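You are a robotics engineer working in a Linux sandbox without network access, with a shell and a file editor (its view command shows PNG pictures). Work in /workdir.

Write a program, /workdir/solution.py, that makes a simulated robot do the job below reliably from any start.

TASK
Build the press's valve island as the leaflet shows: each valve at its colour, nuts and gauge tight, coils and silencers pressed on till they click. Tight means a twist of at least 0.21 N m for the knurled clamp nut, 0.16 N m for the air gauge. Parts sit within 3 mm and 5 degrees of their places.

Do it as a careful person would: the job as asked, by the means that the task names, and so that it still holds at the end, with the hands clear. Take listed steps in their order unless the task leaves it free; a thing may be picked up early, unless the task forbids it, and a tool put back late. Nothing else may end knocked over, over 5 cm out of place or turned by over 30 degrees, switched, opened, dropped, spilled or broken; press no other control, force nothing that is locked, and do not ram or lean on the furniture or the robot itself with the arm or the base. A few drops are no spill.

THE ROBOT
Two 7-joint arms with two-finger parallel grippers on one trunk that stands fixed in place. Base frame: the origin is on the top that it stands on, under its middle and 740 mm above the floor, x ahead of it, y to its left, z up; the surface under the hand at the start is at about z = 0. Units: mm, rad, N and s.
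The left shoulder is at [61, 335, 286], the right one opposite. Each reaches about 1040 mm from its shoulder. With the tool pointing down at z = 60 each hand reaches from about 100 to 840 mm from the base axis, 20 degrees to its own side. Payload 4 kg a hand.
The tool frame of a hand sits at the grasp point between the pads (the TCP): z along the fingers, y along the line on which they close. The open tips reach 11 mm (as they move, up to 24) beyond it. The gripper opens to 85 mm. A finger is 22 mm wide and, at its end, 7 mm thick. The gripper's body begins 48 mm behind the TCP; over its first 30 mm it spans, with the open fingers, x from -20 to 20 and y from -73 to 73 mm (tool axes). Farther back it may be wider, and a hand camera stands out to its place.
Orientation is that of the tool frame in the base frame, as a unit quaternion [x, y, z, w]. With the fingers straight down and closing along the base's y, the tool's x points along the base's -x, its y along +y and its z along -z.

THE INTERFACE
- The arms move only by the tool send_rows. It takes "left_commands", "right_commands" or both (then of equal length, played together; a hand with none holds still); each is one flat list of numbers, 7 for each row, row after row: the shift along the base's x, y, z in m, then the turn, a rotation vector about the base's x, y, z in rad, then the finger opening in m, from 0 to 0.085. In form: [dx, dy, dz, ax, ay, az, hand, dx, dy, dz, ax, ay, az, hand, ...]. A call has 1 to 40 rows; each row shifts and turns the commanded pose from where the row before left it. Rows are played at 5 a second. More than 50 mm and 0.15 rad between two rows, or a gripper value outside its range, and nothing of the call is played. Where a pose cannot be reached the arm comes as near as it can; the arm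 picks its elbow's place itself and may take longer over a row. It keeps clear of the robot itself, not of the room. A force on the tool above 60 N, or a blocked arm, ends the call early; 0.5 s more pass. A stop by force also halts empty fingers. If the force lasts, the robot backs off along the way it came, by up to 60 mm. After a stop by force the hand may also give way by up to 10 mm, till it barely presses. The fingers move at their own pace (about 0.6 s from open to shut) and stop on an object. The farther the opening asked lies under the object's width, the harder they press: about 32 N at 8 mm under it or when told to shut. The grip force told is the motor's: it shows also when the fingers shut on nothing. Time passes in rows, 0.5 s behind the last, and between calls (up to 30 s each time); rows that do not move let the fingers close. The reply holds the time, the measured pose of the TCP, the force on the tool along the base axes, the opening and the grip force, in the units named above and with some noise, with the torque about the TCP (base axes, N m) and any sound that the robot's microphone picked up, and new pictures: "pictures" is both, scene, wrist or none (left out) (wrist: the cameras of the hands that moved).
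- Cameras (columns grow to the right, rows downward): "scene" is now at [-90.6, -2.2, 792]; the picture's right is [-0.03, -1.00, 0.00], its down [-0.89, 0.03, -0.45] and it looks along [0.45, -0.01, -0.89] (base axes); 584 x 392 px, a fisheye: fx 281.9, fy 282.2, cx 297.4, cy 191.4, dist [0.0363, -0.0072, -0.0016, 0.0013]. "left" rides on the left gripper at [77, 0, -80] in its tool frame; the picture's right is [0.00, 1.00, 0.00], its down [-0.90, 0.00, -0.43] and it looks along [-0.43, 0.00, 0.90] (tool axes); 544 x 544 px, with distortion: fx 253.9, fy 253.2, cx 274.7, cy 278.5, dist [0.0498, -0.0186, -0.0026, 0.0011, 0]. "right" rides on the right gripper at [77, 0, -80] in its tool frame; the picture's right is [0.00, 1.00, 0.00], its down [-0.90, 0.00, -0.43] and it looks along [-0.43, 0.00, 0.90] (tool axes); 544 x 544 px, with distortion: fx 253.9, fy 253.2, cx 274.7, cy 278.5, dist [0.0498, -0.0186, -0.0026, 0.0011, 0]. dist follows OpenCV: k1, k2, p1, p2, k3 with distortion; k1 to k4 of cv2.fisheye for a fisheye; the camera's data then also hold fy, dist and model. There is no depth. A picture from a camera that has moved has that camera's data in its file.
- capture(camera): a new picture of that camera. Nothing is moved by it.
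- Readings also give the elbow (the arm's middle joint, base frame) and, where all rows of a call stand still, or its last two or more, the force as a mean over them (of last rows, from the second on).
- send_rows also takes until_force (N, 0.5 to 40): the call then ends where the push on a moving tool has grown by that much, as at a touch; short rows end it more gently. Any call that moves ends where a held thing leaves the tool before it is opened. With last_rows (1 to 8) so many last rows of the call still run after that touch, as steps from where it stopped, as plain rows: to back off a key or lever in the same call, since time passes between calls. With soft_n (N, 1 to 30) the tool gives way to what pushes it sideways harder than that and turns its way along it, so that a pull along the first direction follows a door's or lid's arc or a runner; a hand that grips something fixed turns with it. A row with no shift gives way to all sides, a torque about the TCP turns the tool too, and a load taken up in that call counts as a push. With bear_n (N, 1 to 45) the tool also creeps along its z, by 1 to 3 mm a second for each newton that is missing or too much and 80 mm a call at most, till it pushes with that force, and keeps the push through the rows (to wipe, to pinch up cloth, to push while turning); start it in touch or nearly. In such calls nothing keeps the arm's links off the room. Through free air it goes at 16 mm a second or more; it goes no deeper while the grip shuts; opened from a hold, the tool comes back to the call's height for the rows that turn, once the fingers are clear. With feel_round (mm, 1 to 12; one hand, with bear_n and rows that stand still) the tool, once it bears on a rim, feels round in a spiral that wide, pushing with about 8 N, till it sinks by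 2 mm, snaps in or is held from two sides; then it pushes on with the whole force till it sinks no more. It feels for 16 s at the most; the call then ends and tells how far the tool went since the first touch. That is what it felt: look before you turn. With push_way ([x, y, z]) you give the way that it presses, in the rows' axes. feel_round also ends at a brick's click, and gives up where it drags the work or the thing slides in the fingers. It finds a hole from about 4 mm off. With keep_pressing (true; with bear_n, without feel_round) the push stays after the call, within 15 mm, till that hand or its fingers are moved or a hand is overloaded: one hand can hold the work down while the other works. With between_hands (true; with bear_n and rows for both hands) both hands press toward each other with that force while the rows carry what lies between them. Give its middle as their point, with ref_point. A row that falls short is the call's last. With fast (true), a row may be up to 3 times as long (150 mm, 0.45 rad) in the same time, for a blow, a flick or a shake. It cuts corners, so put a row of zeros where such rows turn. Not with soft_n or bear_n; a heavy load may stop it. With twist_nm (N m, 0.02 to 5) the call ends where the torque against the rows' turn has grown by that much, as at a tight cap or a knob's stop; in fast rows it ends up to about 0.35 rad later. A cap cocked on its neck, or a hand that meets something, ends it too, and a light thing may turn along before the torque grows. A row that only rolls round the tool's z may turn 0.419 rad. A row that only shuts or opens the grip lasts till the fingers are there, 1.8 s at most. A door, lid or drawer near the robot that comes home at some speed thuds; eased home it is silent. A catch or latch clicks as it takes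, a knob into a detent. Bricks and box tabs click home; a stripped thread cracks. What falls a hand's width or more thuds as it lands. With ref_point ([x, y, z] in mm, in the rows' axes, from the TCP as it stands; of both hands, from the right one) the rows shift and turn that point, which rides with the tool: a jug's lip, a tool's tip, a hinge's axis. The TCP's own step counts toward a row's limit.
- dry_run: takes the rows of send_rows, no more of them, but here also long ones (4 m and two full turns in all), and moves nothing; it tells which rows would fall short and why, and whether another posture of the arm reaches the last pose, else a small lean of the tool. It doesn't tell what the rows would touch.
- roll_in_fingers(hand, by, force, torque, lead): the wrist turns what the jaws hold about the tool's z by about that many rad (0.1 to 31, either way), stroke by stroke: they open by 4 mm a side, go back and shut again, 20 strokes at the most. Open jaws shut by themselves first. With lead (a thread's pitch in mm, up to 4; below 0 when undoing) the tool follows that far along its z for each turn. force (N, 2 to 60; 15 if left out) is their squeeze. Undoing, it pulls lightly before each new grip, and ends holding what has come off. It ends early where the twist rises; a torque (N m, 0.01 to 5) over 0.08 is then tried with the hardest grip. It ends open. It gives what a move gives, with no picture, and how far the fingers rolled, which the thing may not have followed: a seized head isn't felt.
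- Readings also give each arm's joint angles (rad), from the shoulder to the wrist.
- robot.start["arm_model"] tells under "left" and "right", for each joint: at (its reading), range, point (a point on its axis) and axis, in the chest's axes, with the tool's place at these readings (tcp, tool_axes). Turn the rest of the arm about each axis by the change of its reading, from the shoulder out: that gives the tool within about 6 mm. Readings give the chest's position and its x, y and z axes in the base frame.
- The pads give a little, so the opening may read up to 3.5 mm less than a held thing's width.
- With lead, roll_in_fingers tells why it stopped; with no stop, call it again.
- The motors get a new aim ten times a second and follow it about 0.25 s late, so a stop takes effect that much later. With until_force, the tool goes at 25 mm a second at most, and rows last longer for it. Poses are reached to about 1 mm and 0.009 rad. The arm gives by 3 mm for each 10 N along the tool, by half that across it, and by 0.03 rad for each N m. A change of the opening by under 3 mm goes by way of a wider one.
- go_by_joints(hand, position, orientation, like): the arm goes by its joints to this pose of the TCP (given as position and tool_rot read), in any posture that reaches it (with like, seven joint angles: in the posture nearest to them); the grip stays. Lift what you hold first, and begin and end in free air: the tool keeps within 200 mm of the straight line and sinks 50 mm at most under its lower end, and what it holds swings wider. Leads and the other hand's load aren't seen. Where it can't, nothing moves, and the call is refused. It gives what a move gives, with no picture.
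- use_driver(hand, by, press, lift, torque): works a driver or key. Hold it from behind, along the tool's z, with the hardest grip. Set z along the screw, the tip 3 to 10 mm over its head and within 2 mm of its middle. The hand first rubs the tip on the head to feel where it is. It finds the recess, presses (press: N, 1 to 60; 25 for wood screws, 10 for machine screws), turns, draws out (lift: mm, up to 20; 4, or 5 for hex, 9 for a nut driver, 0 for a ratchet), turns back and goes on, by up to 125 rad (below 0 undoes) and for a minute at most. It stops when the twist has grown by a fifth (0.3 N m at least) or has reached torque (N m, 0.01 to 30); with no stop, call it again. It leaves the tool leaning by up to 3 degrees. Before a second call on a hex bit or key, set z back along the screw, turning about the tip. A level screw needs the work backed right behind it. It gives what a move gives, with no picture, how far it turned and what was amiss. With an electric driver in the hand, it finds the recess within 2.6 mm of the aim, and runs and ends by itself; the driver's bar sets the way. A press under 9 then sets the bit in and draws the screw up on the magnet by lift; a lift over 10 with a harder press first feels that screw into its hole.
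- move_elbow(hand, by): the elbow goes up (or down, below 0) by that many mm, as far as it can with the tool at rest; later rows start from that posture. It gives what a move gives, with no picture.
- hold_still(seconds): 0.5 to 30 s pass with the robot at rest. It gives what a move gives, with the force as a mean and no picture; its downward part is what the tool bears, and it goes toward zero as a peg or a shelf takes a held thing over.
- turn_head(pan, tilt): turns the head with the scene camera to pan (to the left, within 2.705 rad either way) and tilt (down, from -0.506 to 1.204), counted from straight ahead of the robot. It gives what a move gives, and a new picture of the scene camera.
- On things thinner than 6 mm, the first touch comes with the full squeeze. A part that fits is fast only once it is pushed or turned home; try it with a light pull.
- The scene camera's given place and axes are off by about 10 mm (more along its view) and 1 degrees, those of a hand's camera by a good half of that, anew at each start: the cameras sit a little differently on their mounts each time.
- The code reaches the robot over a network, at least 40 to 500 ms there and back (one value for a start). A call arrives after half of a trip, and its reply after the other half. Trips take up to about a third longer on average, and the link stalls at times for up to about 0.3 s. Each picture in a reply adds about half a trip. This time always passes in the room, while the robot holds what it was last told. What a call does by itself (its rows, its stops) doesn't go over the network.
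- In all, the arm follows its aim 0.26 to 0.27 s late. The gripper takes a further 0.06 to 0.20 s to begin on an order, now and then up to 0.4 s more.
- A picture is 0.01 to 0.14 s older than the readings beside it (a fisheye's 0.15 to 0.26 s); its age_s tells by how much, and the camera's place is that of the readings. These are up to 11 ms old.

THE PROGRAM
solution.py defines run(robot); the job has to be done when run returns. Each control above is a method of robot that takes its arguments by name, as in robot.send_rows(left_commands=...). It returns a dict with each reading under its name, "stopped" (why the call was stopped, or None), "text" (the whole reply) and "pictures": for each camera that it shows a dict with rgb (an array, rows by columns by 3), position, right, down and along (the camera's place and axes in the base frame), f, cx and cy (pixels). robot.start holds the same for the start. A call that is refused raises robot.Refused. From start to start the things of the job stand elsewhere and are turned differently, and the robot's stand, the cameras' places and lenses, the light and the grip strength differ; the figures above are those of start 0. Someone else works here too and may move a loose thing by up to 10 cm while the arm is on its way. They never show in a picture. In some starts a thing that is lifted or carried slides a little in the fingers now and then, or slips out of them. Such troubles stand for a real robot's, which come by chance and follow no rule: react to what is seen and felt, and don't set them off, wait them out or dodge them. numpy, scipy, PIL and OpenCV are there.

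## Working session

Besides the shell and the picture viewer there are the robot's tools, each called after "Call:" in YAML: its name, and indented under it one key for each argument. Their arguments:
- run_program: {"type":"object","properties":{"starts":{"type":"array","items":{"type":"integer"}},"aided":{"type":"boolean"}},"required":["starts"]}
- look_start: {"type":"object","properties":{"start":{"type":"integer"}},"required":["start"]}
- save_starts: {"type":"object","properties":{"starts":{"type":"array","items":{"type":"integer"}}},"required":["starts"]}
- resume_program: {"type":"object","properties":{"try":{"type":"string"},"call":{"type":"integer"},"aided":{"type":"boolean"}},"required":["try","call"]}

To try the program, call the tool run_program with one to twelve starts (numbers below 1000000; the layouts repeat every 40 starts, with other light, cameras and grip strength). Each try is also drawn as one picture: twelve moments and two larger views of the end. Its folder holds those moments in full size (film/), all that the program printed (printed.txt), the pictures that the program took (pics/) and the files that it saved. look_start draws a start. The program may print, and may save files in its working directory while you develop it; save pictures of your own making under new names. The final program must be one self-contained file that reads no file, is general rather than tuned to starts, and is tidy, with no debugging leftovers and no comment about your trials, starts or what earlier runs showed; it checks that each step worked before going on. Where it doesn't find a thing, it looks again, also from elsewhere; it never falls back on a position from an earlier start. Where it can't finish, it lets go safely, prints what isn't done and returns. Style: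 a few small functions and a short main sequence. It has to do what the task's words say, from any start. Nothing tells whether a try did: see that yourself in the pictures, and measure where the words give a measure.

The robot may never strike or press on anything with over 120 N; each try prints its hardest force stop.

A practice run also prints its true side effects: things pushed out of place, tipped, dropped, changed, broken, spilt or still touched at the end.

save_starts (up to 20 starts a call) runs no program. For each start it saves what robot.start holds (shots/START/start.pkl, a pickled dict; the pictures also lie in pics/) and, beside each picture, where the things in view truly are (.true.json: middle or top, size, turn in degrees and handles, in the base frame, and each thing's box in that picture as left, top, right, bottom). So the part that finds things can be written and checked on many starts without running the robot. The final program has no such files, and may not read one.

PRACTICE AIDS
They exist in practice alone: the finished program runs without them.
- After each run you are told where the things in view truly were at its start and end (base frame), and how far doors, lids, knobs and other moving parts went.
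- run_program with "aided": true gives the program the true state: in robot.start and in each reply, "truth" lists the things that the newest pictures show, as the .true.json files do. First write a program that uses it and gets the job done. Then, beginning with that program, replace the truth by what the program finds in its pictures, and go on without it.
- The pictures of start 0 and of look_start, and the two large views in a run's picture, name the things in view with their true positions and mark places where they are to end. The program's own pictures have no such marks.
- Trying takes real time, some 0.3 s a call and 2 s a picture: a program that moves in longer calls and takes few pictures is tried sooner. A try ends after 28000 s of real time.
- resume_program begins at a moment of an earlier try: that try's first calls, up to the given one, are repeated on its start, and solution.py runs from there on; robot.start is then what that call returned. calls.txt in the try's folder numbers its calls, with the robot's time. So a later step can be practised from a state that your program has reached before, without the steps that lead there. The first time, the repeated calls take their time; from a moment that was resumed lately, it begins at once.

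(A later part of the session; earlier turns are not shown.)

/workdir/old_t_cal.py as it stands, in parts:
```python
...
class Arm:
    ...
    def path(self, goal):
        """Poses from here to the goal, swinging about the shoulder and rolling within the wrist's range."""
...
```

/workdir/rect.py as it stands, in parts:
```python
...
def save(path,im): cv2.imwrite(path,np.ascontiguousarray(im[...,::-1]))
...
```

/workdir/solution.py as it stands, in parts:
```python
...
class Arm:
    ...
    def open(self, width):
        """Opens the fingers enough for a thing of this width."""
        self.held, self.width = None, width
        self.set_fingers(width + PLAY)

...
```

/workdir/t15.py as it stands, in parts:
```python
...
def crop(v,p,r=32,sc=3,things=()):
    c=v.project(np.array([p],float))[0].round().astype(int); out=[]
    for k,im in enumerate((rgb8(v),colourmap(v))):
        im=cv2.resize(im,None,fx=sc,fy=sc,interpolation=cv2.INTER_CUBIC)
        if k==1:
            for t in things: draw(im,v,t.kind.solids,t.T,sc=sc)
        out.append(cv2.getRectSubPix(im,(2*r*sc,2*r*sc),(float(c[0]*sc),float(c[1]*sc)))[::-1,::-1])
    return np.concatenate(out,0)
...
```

View /workdir/runs/036_start36/film.png

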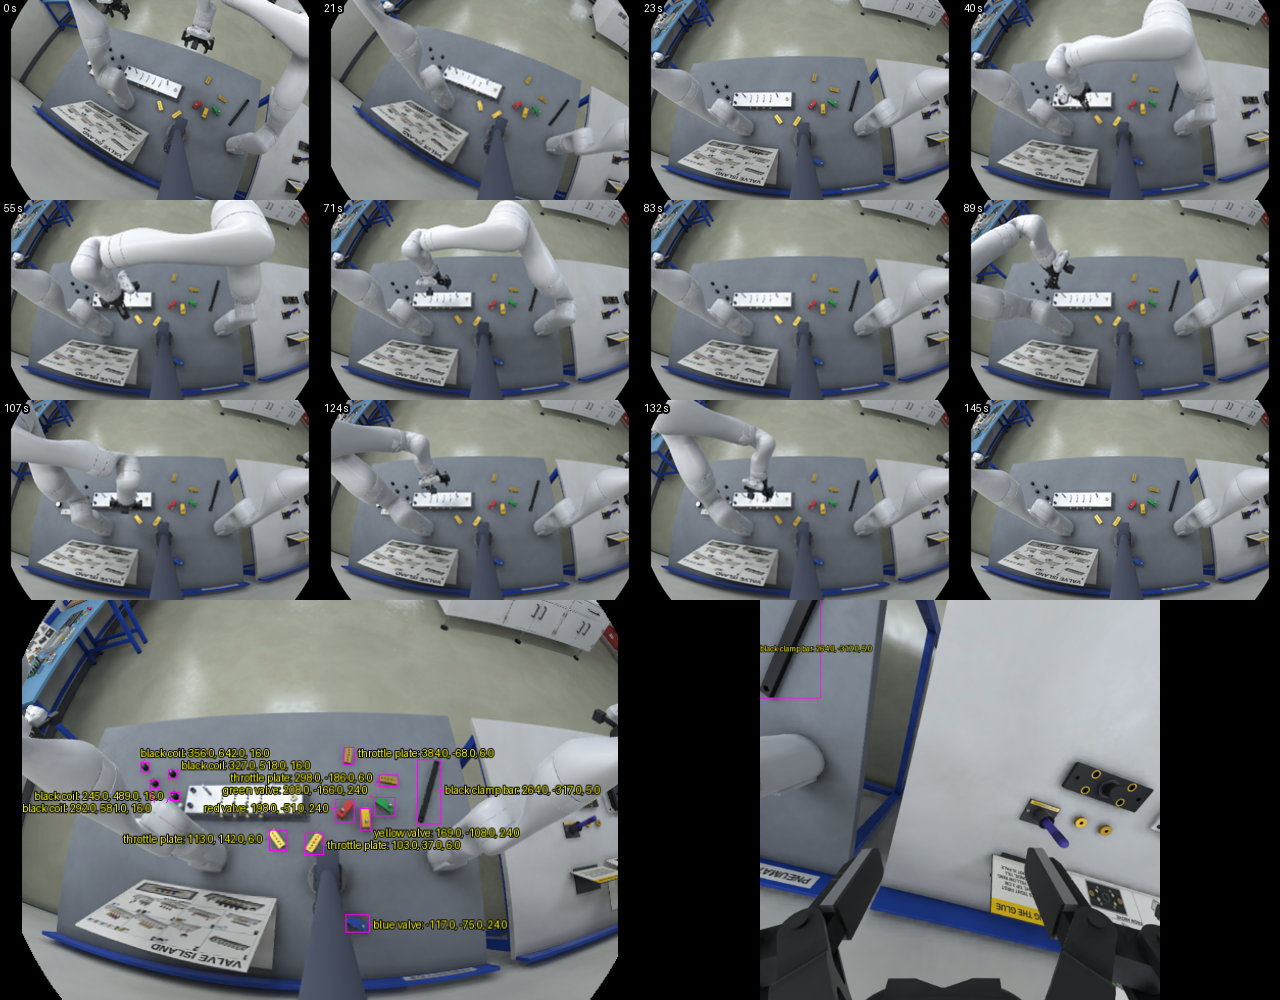

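```bash
cd /workdir; python3 - <<'E'
from PIL import Image, ImageDraw
import glob,os
fs=sorted(f for f in glob.glob('runs/036_start36/pics/*.png') if 'scene' not in f and '000_' not in f)
W=400
im=Image.new('RGB',(W*5,W*3))
for i,f in enumerate(fs):
    p=Image.open(f).convert('RGB').resize((W,W)); ImageDraw.Draw(p).text((3,3),os.path.basename(f),fill=(255,255,0))
    im.paste(p,((i%5)*W,(i//5)*W))
im.save('/tmp/m36.png')
ds=[d for d in sorted(glob.glob('runs/036_*')) if not d.endswith('start36')]
im=Image.new('RGB',(640*3,400*4))
for i,d in enumerate(ds):
    p=Image.open(d+'/film.png').convert('RGB').crop((0,600,640,1000)); ImageDraw.Draw(p).text((3,3),d,fill=(255,255,0))
    im.paste(p,((i%3)*640,(i//3)*400))
im.save('/tmp/ends.png')
E
for d in runs/036_*; do echo $d: $(cat $d/printed.txt); done; ls runs/036_start30/film; grep -n "labels cannot be read" solution.py
```

```text
runs/036_start201: The valve island is built.
runs/036_start208: The valve island is built.
runs/036_start215: The valve island is built.
runs/036_start222: The valve island is built.
runs/036_start229: The valve island is built.
runs/036_start237: The valve island is built.
runs/036_start30: The valve island is built.
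runs/036_start32: The valve island is built.
runs/036_start35: The valve island is built.
runs/036_start36: Stopped: the colour labels cannot be read. Not fitted: every part
runs/036_start38: The valve island is built.
runs/036_start39: The valve island is built.
00_0s.png
01_43s.png
02_101s.png
03_150s.png
04_219s.png
05_410s.png
06_515s.png
07_724s.png
08_992s.png
09_1316s.png
10_1572s.png
11_1807s.png
1217:    raise Failed("the colour labels cannot be read")
```

View /tmp/m36.png

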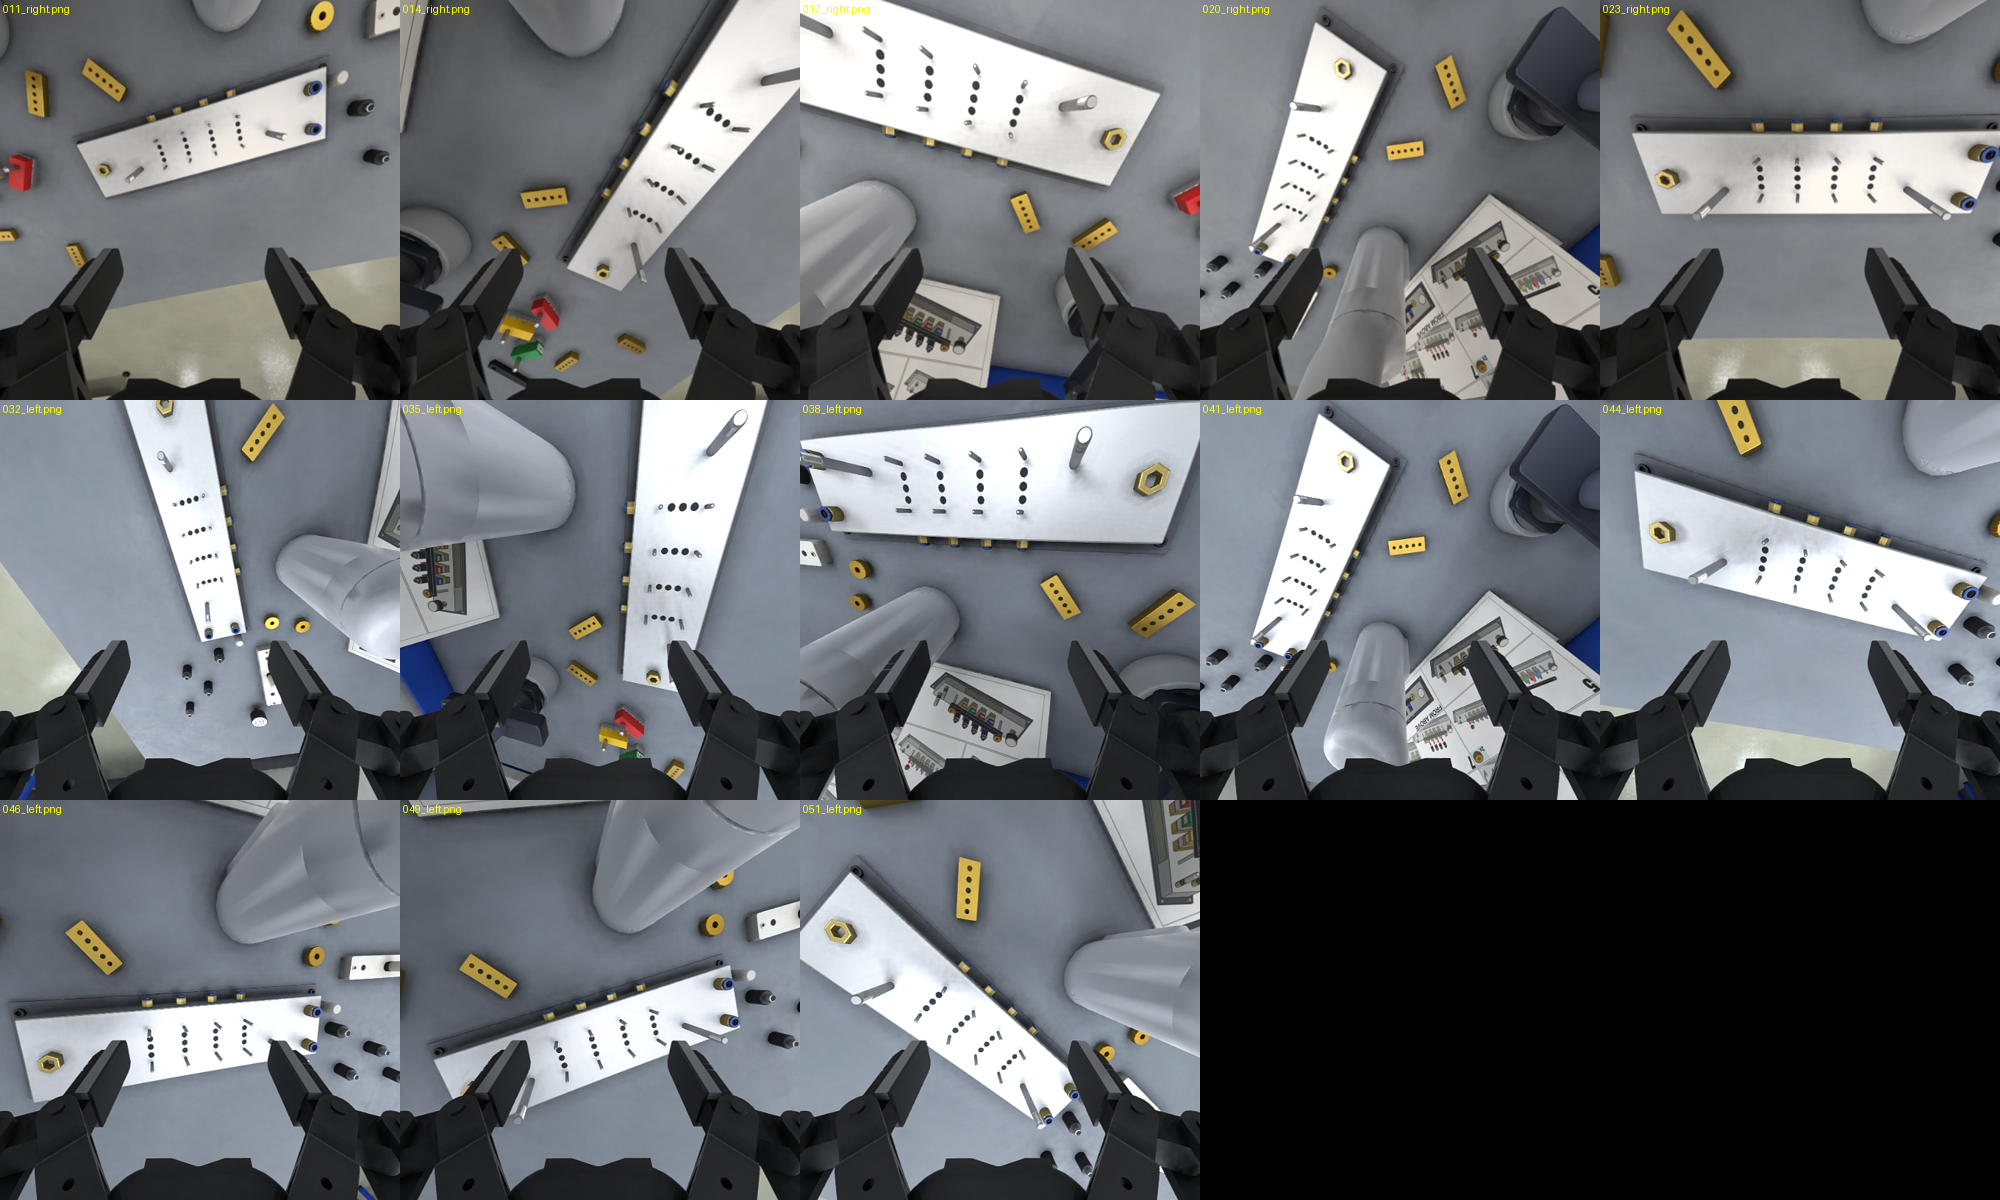

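View /tmp/ends.png

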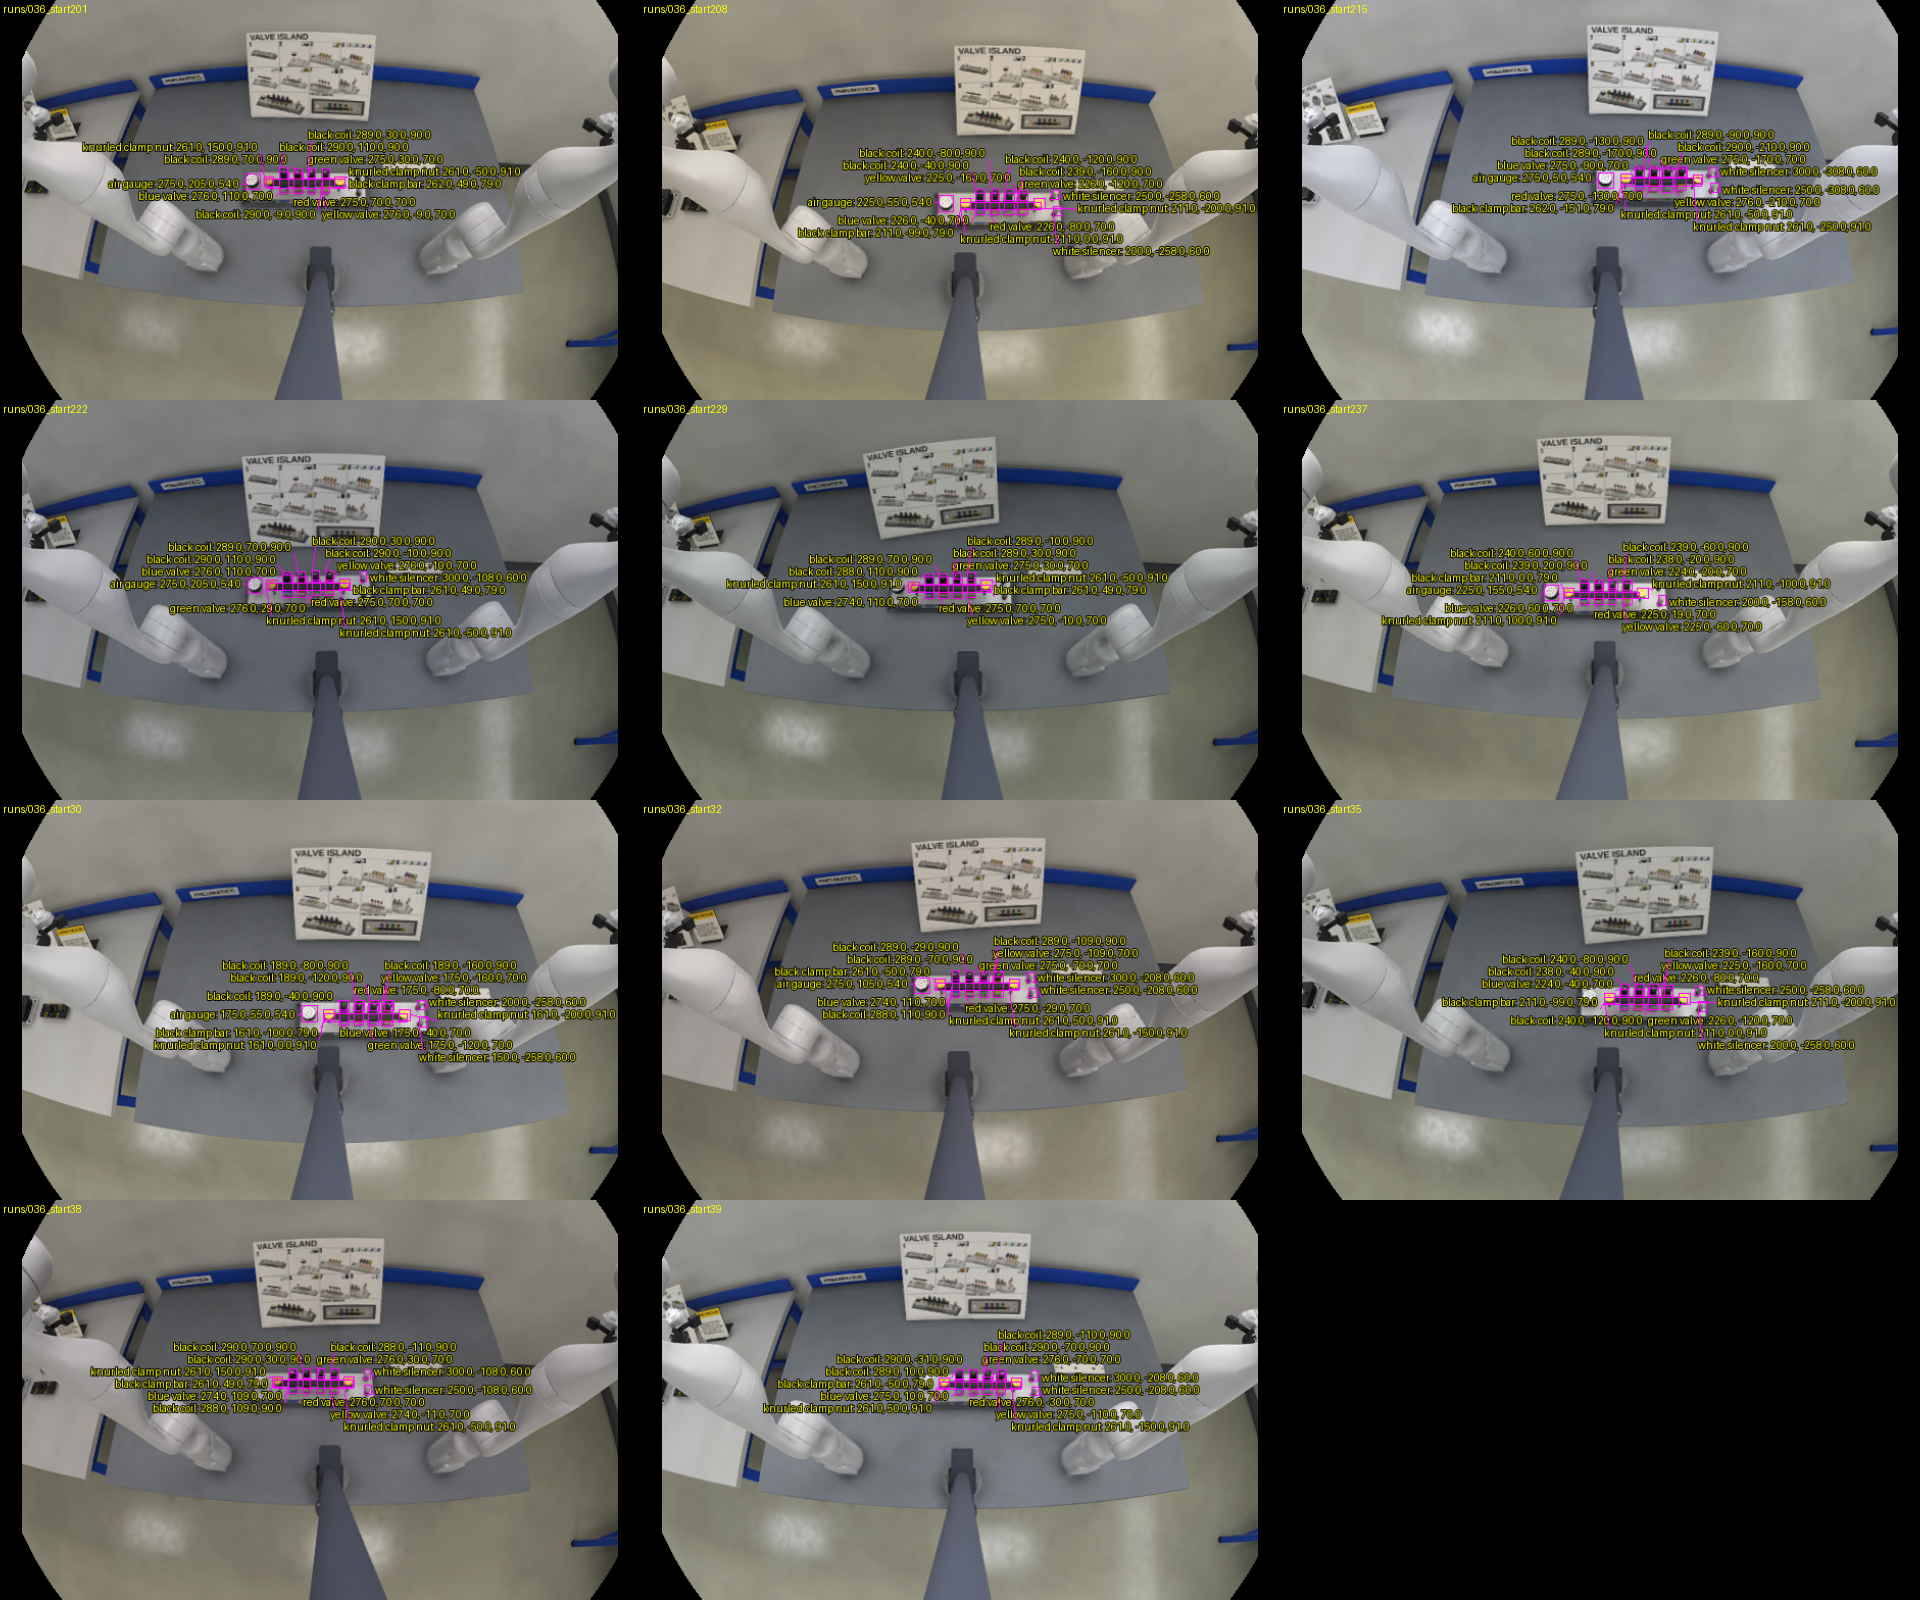

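```bash
cd /workdir; sed -n 1085,1222p solution.py; sed -n 1560,1629p solution.py; grep -n -i "leaflet" solution.py
```

```text
        extra = 0 if side is None else -2 * T[:, :2, 0] @ side
        arm, T = self.easiest(hovering(T, skin), skin, self.relief(), [arm] if arm else self.arms, extra)
        self.use(arm)
        arm.open(75)
        self.travel(T)

    def look(self):
        return read_colours(self.arm.look(), self.manifold, self.fixtures)

    def top_of(self, view, base):
        """The plan of the top of the manifold or the rack, as far as no part is fitted there."""
        face = base.kind.solids[0].high
        mask = silhouette(view, [Solid(face, face + (0, 0, 16))], base.T, 0) & ~view.hidden
        for thing in self.fitted:
            mask &= ~silhouette(view, thing.kind.solids, thing.T, 2)
        return Plan(view, mask, face[0, 2])

    def sunk(self, thing):
        """Whether the thing would reach into a fitted part or down into the rack."""
        in_holes = self.rack and self.rack.contains(thing.middle) and thing.foot < 13
        return in_holes or any(map(thing.overlaps, self.fitted))

    def can_lean(self, thing):
        """Whether something else is near enough for the thing to lean on it."""
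        itself = [old for old in self.known(thing.kind) if norm(old.middle - thing.middle) < thing.kind.radius / 2]
        points = np.concatenate([apply(thing.T, solid.skin(6)) for solid in thing.kind.solids])
        return self.relief(without=itself).room(points).min() < 2

    def credible(self, thing):
        """Among the manifold's and the rack's holes and shadows, only a clear sight of a missing part counts."""
        if any(base and base.contains(thing.middle * (1, 1, 0)) for base in (Thing(FLANGE, self.manifold), self.rack)):
            return thing.kind in self.missing and thing.quality > 0.65 and not self.sunk(thing)
        return True

    def follow_rack(self, view):
        """Finds the rack, or corrects its pose."""
        if self.rack is None:
            racks = [rack for rack in Plan(view, view.free).things([RACK]) if rack.quality > 0.7 and rack.shown > 0.9]
            self.rack = racks[0] if racks else None
        if self.rack:
            rack = examine(view, RACK, self.rack.T, ON_TABLE / 3)
            self.rack = rack if rack.shown > 0.6 and rack.quality > 0.7 else self.rack

    def follow_loose(self, view, plans):
        """Of the things known so far, those that these plans show again, and those that they may be missing.

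        The black bar needs to show less clearly, as its own shadow can hide one of its long edges."""
        seen, unseen = [], []
        for old in self.loose:
            new = replace(examine(view, old.kind, old.T, ON_TABLE), certain=old.certain)
            under = min(plans, key=lambda plan: abs(plan.z + 4 - old.foot))
            if not under.shows(new) and min(new.quality, new.shown) < 0.8:
                unseen.append(old)
            elif new.quality > (0.42 if old.kind is BAR else 0.55) and not self.sunk(new):
                seen.append(new)
            elif old.quality > 0.4 and new.gain > -200:
                old.quality /= 2
                unseen.append(old)
        return seen, unseen

    def observe(self):
        """Takes a picture and brings the list of loose things up to date. Returns those that it shows."""
        view = self.look()
        self.follow_rack(view)
        table, racked = Plan(view, view.free), []
        tops = {self.top_of(view, base): base for base in (Thing(MANIFOLD, self.manifold), self.rack) if base}
        table.erase(Thing(SHADE, self.manifold), BLACK)
        if self.rack:
            table.erase(self.rack)
            racked = [part for part in in_rack(view, self.rack) if table.shows(part)]
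        seen, unseen = self.follow_loose(view, [table, *tops])
        for thing in seen + racked:
            aside = norm((thing.middle - self.arm.T[:3, 3])[:2]) > 60
            if thing in racked or thing.certain or (aside and not thing.propped):
                table.erase(thing)
        on_top = [t for top in tops for t in top.things(self.missing, self.can_lean) if tops[top].contains(t.middle)]
        seen += filter(self.credible, table.things(PARTS, self.can_lean) + on_top)
        racked = [part for part in racked if not any(map(part.overlaps, (t for t in seen if t.merit > 2 * part.merit)))]
        self.loose = []
        for thing in racked + sorted(seen + unseen, key=lambda t: -t.merit / (1.4 if t.propped else 1)):
            if not any(map(thing.overlaps, self.loose)):
                self.loose.append(thing)
        return [thing for thing in self.loose if thing not in unseen]


# ---------------------------------------------------------------- getting one's bearings

SIGHTS = [(300, (-0.15, 0), None), (200, (-0.3, 0.4), (0, 1)), (200, (0.1, -0.2), (1, 0)),
          (280, (-0.3, -0.5), (0, -1)), (200, (-0.3, 0.1), (-1, 0))]
LOOKOUTS = level_grid((-290, -120, 120, 350), (-600, -360, -120, 120, 360, 600), 0).reshape(-1, 3)


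def find_manifold(bench):
    """Clears the head camera's view and finds the manifold and the leaflet roughly."""
    for arm in bench.arms:
        arm.settle(raised(arm.T, max(0, 330 - arm.T[2, 3])), 30)
        arm.swing(*arm.joints(np.array([arm.T, arm.parking])))
    for pan, tilt in ((0, 1.15), (0.25, 1.0), (-0.25, 1.0), (0, 0.85)):
        view = View(bench.robot.turn_head(pan=pan, tilt=tilt)["pictures"]["scene"])
        manifold = locate_manifold(view)
        leaflet = None if manifold is None else locate_leaflet(view, manifold)
        if leaflet is not None:
            bench.manifold, bench.leaflet = manifold, pose(-manifold[:3, 3]) @ leaflet
            return
    raise Failed("the manifold and its leaflet are not to be seen")


def calibrate(bench, arm):
    """Measures the manifold's pose and how this hand's camera is mounted, from several sides."""
    sightings = []
    for distance, ray, side in 2 * SIGHTS:
        with bench.trying():
            bench.aim_camera(apply(bench.manifold, np.array([0, 0, TOP]))[0], distance, ray, side, arm)
            sightings += see_ports(arm.look(), bench.manifold, 18 if sightings else 50)
        if sightings:
            bench.manifold, arm.mount, misfit = adjust(sightings, bench.manifold)
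            if len(sightings) >= len(SIGHTS) and misfit < 0.6:
                return
    raise Failed(f"the {arm.name} camera does not show the manifold clearly")


def read_labels(bench):
    """The valves in the order of the colour labels on the manifold's front."""
    labels = apply(bench.manifold, grid((-44.5,), STATIONS, (18, 20, 22))[0])
    for side in ((-1, 0), (-0.8, 0.6), (-0.8, -0.6)):
        with bench.trying():
            bench.aim_camera(labels.mean((0, 1)), 200, (-0.5, 0), side)
            view = bench.look()
            scores = view.sample(view.colours, labels).mean(1)
            order = max(permutations(VALVES), key=lambda order: scores[range(4), order].sum())
            if scores[range(4), order].min() > 0:
                return [VALVES[colour] for colour in order]
    raise Failed("the colour labels cannot be read")


def search(bench, kind, wanted, near):
    """Looks near this point, and on over the bench till it knows enough parts; each time from another side."""
    bench.searches, bench.missing = bench.searches + 1, [kind]
    if bench.arm.held:
        set_down(bench)
    if thorough or bench.lost is not None or not bench.known(seat.kind):
        near, bench.lost = bench.arm.T[:3, 3] if bench.lost is None else bench.lost, None
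        search(bench, seat.kind, wanted + thorough, near * (1, 1, 0))
    pick(bench, *approach(bench, seat))
    if norm(bench.arm.held.middle - (0, 0, fingertip(bench.arm.width))) > 40:
        raise Failed("it is held too far from its middle")


def fit(bench, seat, wanted):
    """Fetches a part and fixes it on its seat, trying again when something goes wrong."""
    bench.fitted = [thing for thing in bench.fitted if not np.array_equal(thing.T, seat.T)]
    height, bench.missing = 0 if seat.started else None, []
    for attempt in range(20):
        done = at_seat = False
        with bench.trying():
            if height is None:
                fetch(bench, seat, wanted, thorough=attempt % 7 == 6)
                at_seat = True
                insert(bench, seat)
            else:
                regrip(bench, seat, height)
                height, at_seat = None, True
                if not (seat.lead or push_home(bench, seat)):
                    raise Failed("it is stuck on its way down")
            done = not seat.lead or screw_home(bench, seat)
        if at_seat and (done or not bench.arm.held) and bench.over_manifold(bench.arm.T[:3, 3], 40):
            with bench.trying():
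                height = find_on_seat(bench, seat, done)
                if done and seat.suits(height):
                    bench.fitted.append(Thing(seat.kind, seat.T))
                    return
                raise Failed("it does not sit right")
    raise Failed(f"the {seat.kind.name}: {bench.trouble}")


def get_ready(bench):
    """Finds the manifold, the cameras' mounts and the parts. Returns the seats to be filled."""
    find_manifold(bench)
    for arm in bench.arms[::-1]:
        calibrate(bench, arm)
    seats = seats_on(bench.manifold, read_labels(bench))
    survey(bench)
    return seats


def stand_back(bench):
    """Puts down what is still held and takes the hand away."""
    for _ in range(3):
        with bench.trying():
            bench.arm.rise()
            if bench.arm.held:
                set_down(bench)
    with bench.trying():
        if bench.manifold is not None:
            bench.travel(bench.arm.parking)


def run(robot):
    bench, seats = Bench(robot), None
    try:
        seats = get_ready(bench)
        while seats:
            fit(bench, seats[0], sum(seat.kind is seats[0].kind and not seat.started for seat in seats))
            seats.pop(0)
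        print("The valve island is built.")
    except Failed as why:
        print(f"Stopped: {why}. Not fitted:", ", ".join(seat.kind.name for seat in seats) if seats else "every part")
    stand_back(bench)
155:def locate_leaflet(view, manifold):
156:    """Pose of the standing leaflet, by the lower edge of its front."""
385:LEAFLET = Kind("leaflet and the room behind it",
980:        self.arm, self.manifold, self.leaflet, self.rack = self.arms[0], None, None, None
998:        leaflet = pose(self.manifold[:3, 3]) @ self.leaflet
999:        return [Thing(MANIFOLD, self.manifold), Thing(LEAFLET, leaflet), Thing(ROBOT, np.eye(4)), *self.fitted]
1178:    """Clears the head camera's view and finds the manifold and the leaflet roughly."""
1185:        leaflet = None if manifold is None else locate_leaflet(view, manifold)
1186:        if leaflet is not None:
1187:            bench.manifold, bench.leaflet = manifold, pose(-manifold[:3, 3]) @ leaflet
1189:    raise Failed("the manifold and its leaflet are not to be seen")
1459:    """The seats in the leaflet's order. The first nut is tightened last: alone it would lever the bar off."""
```

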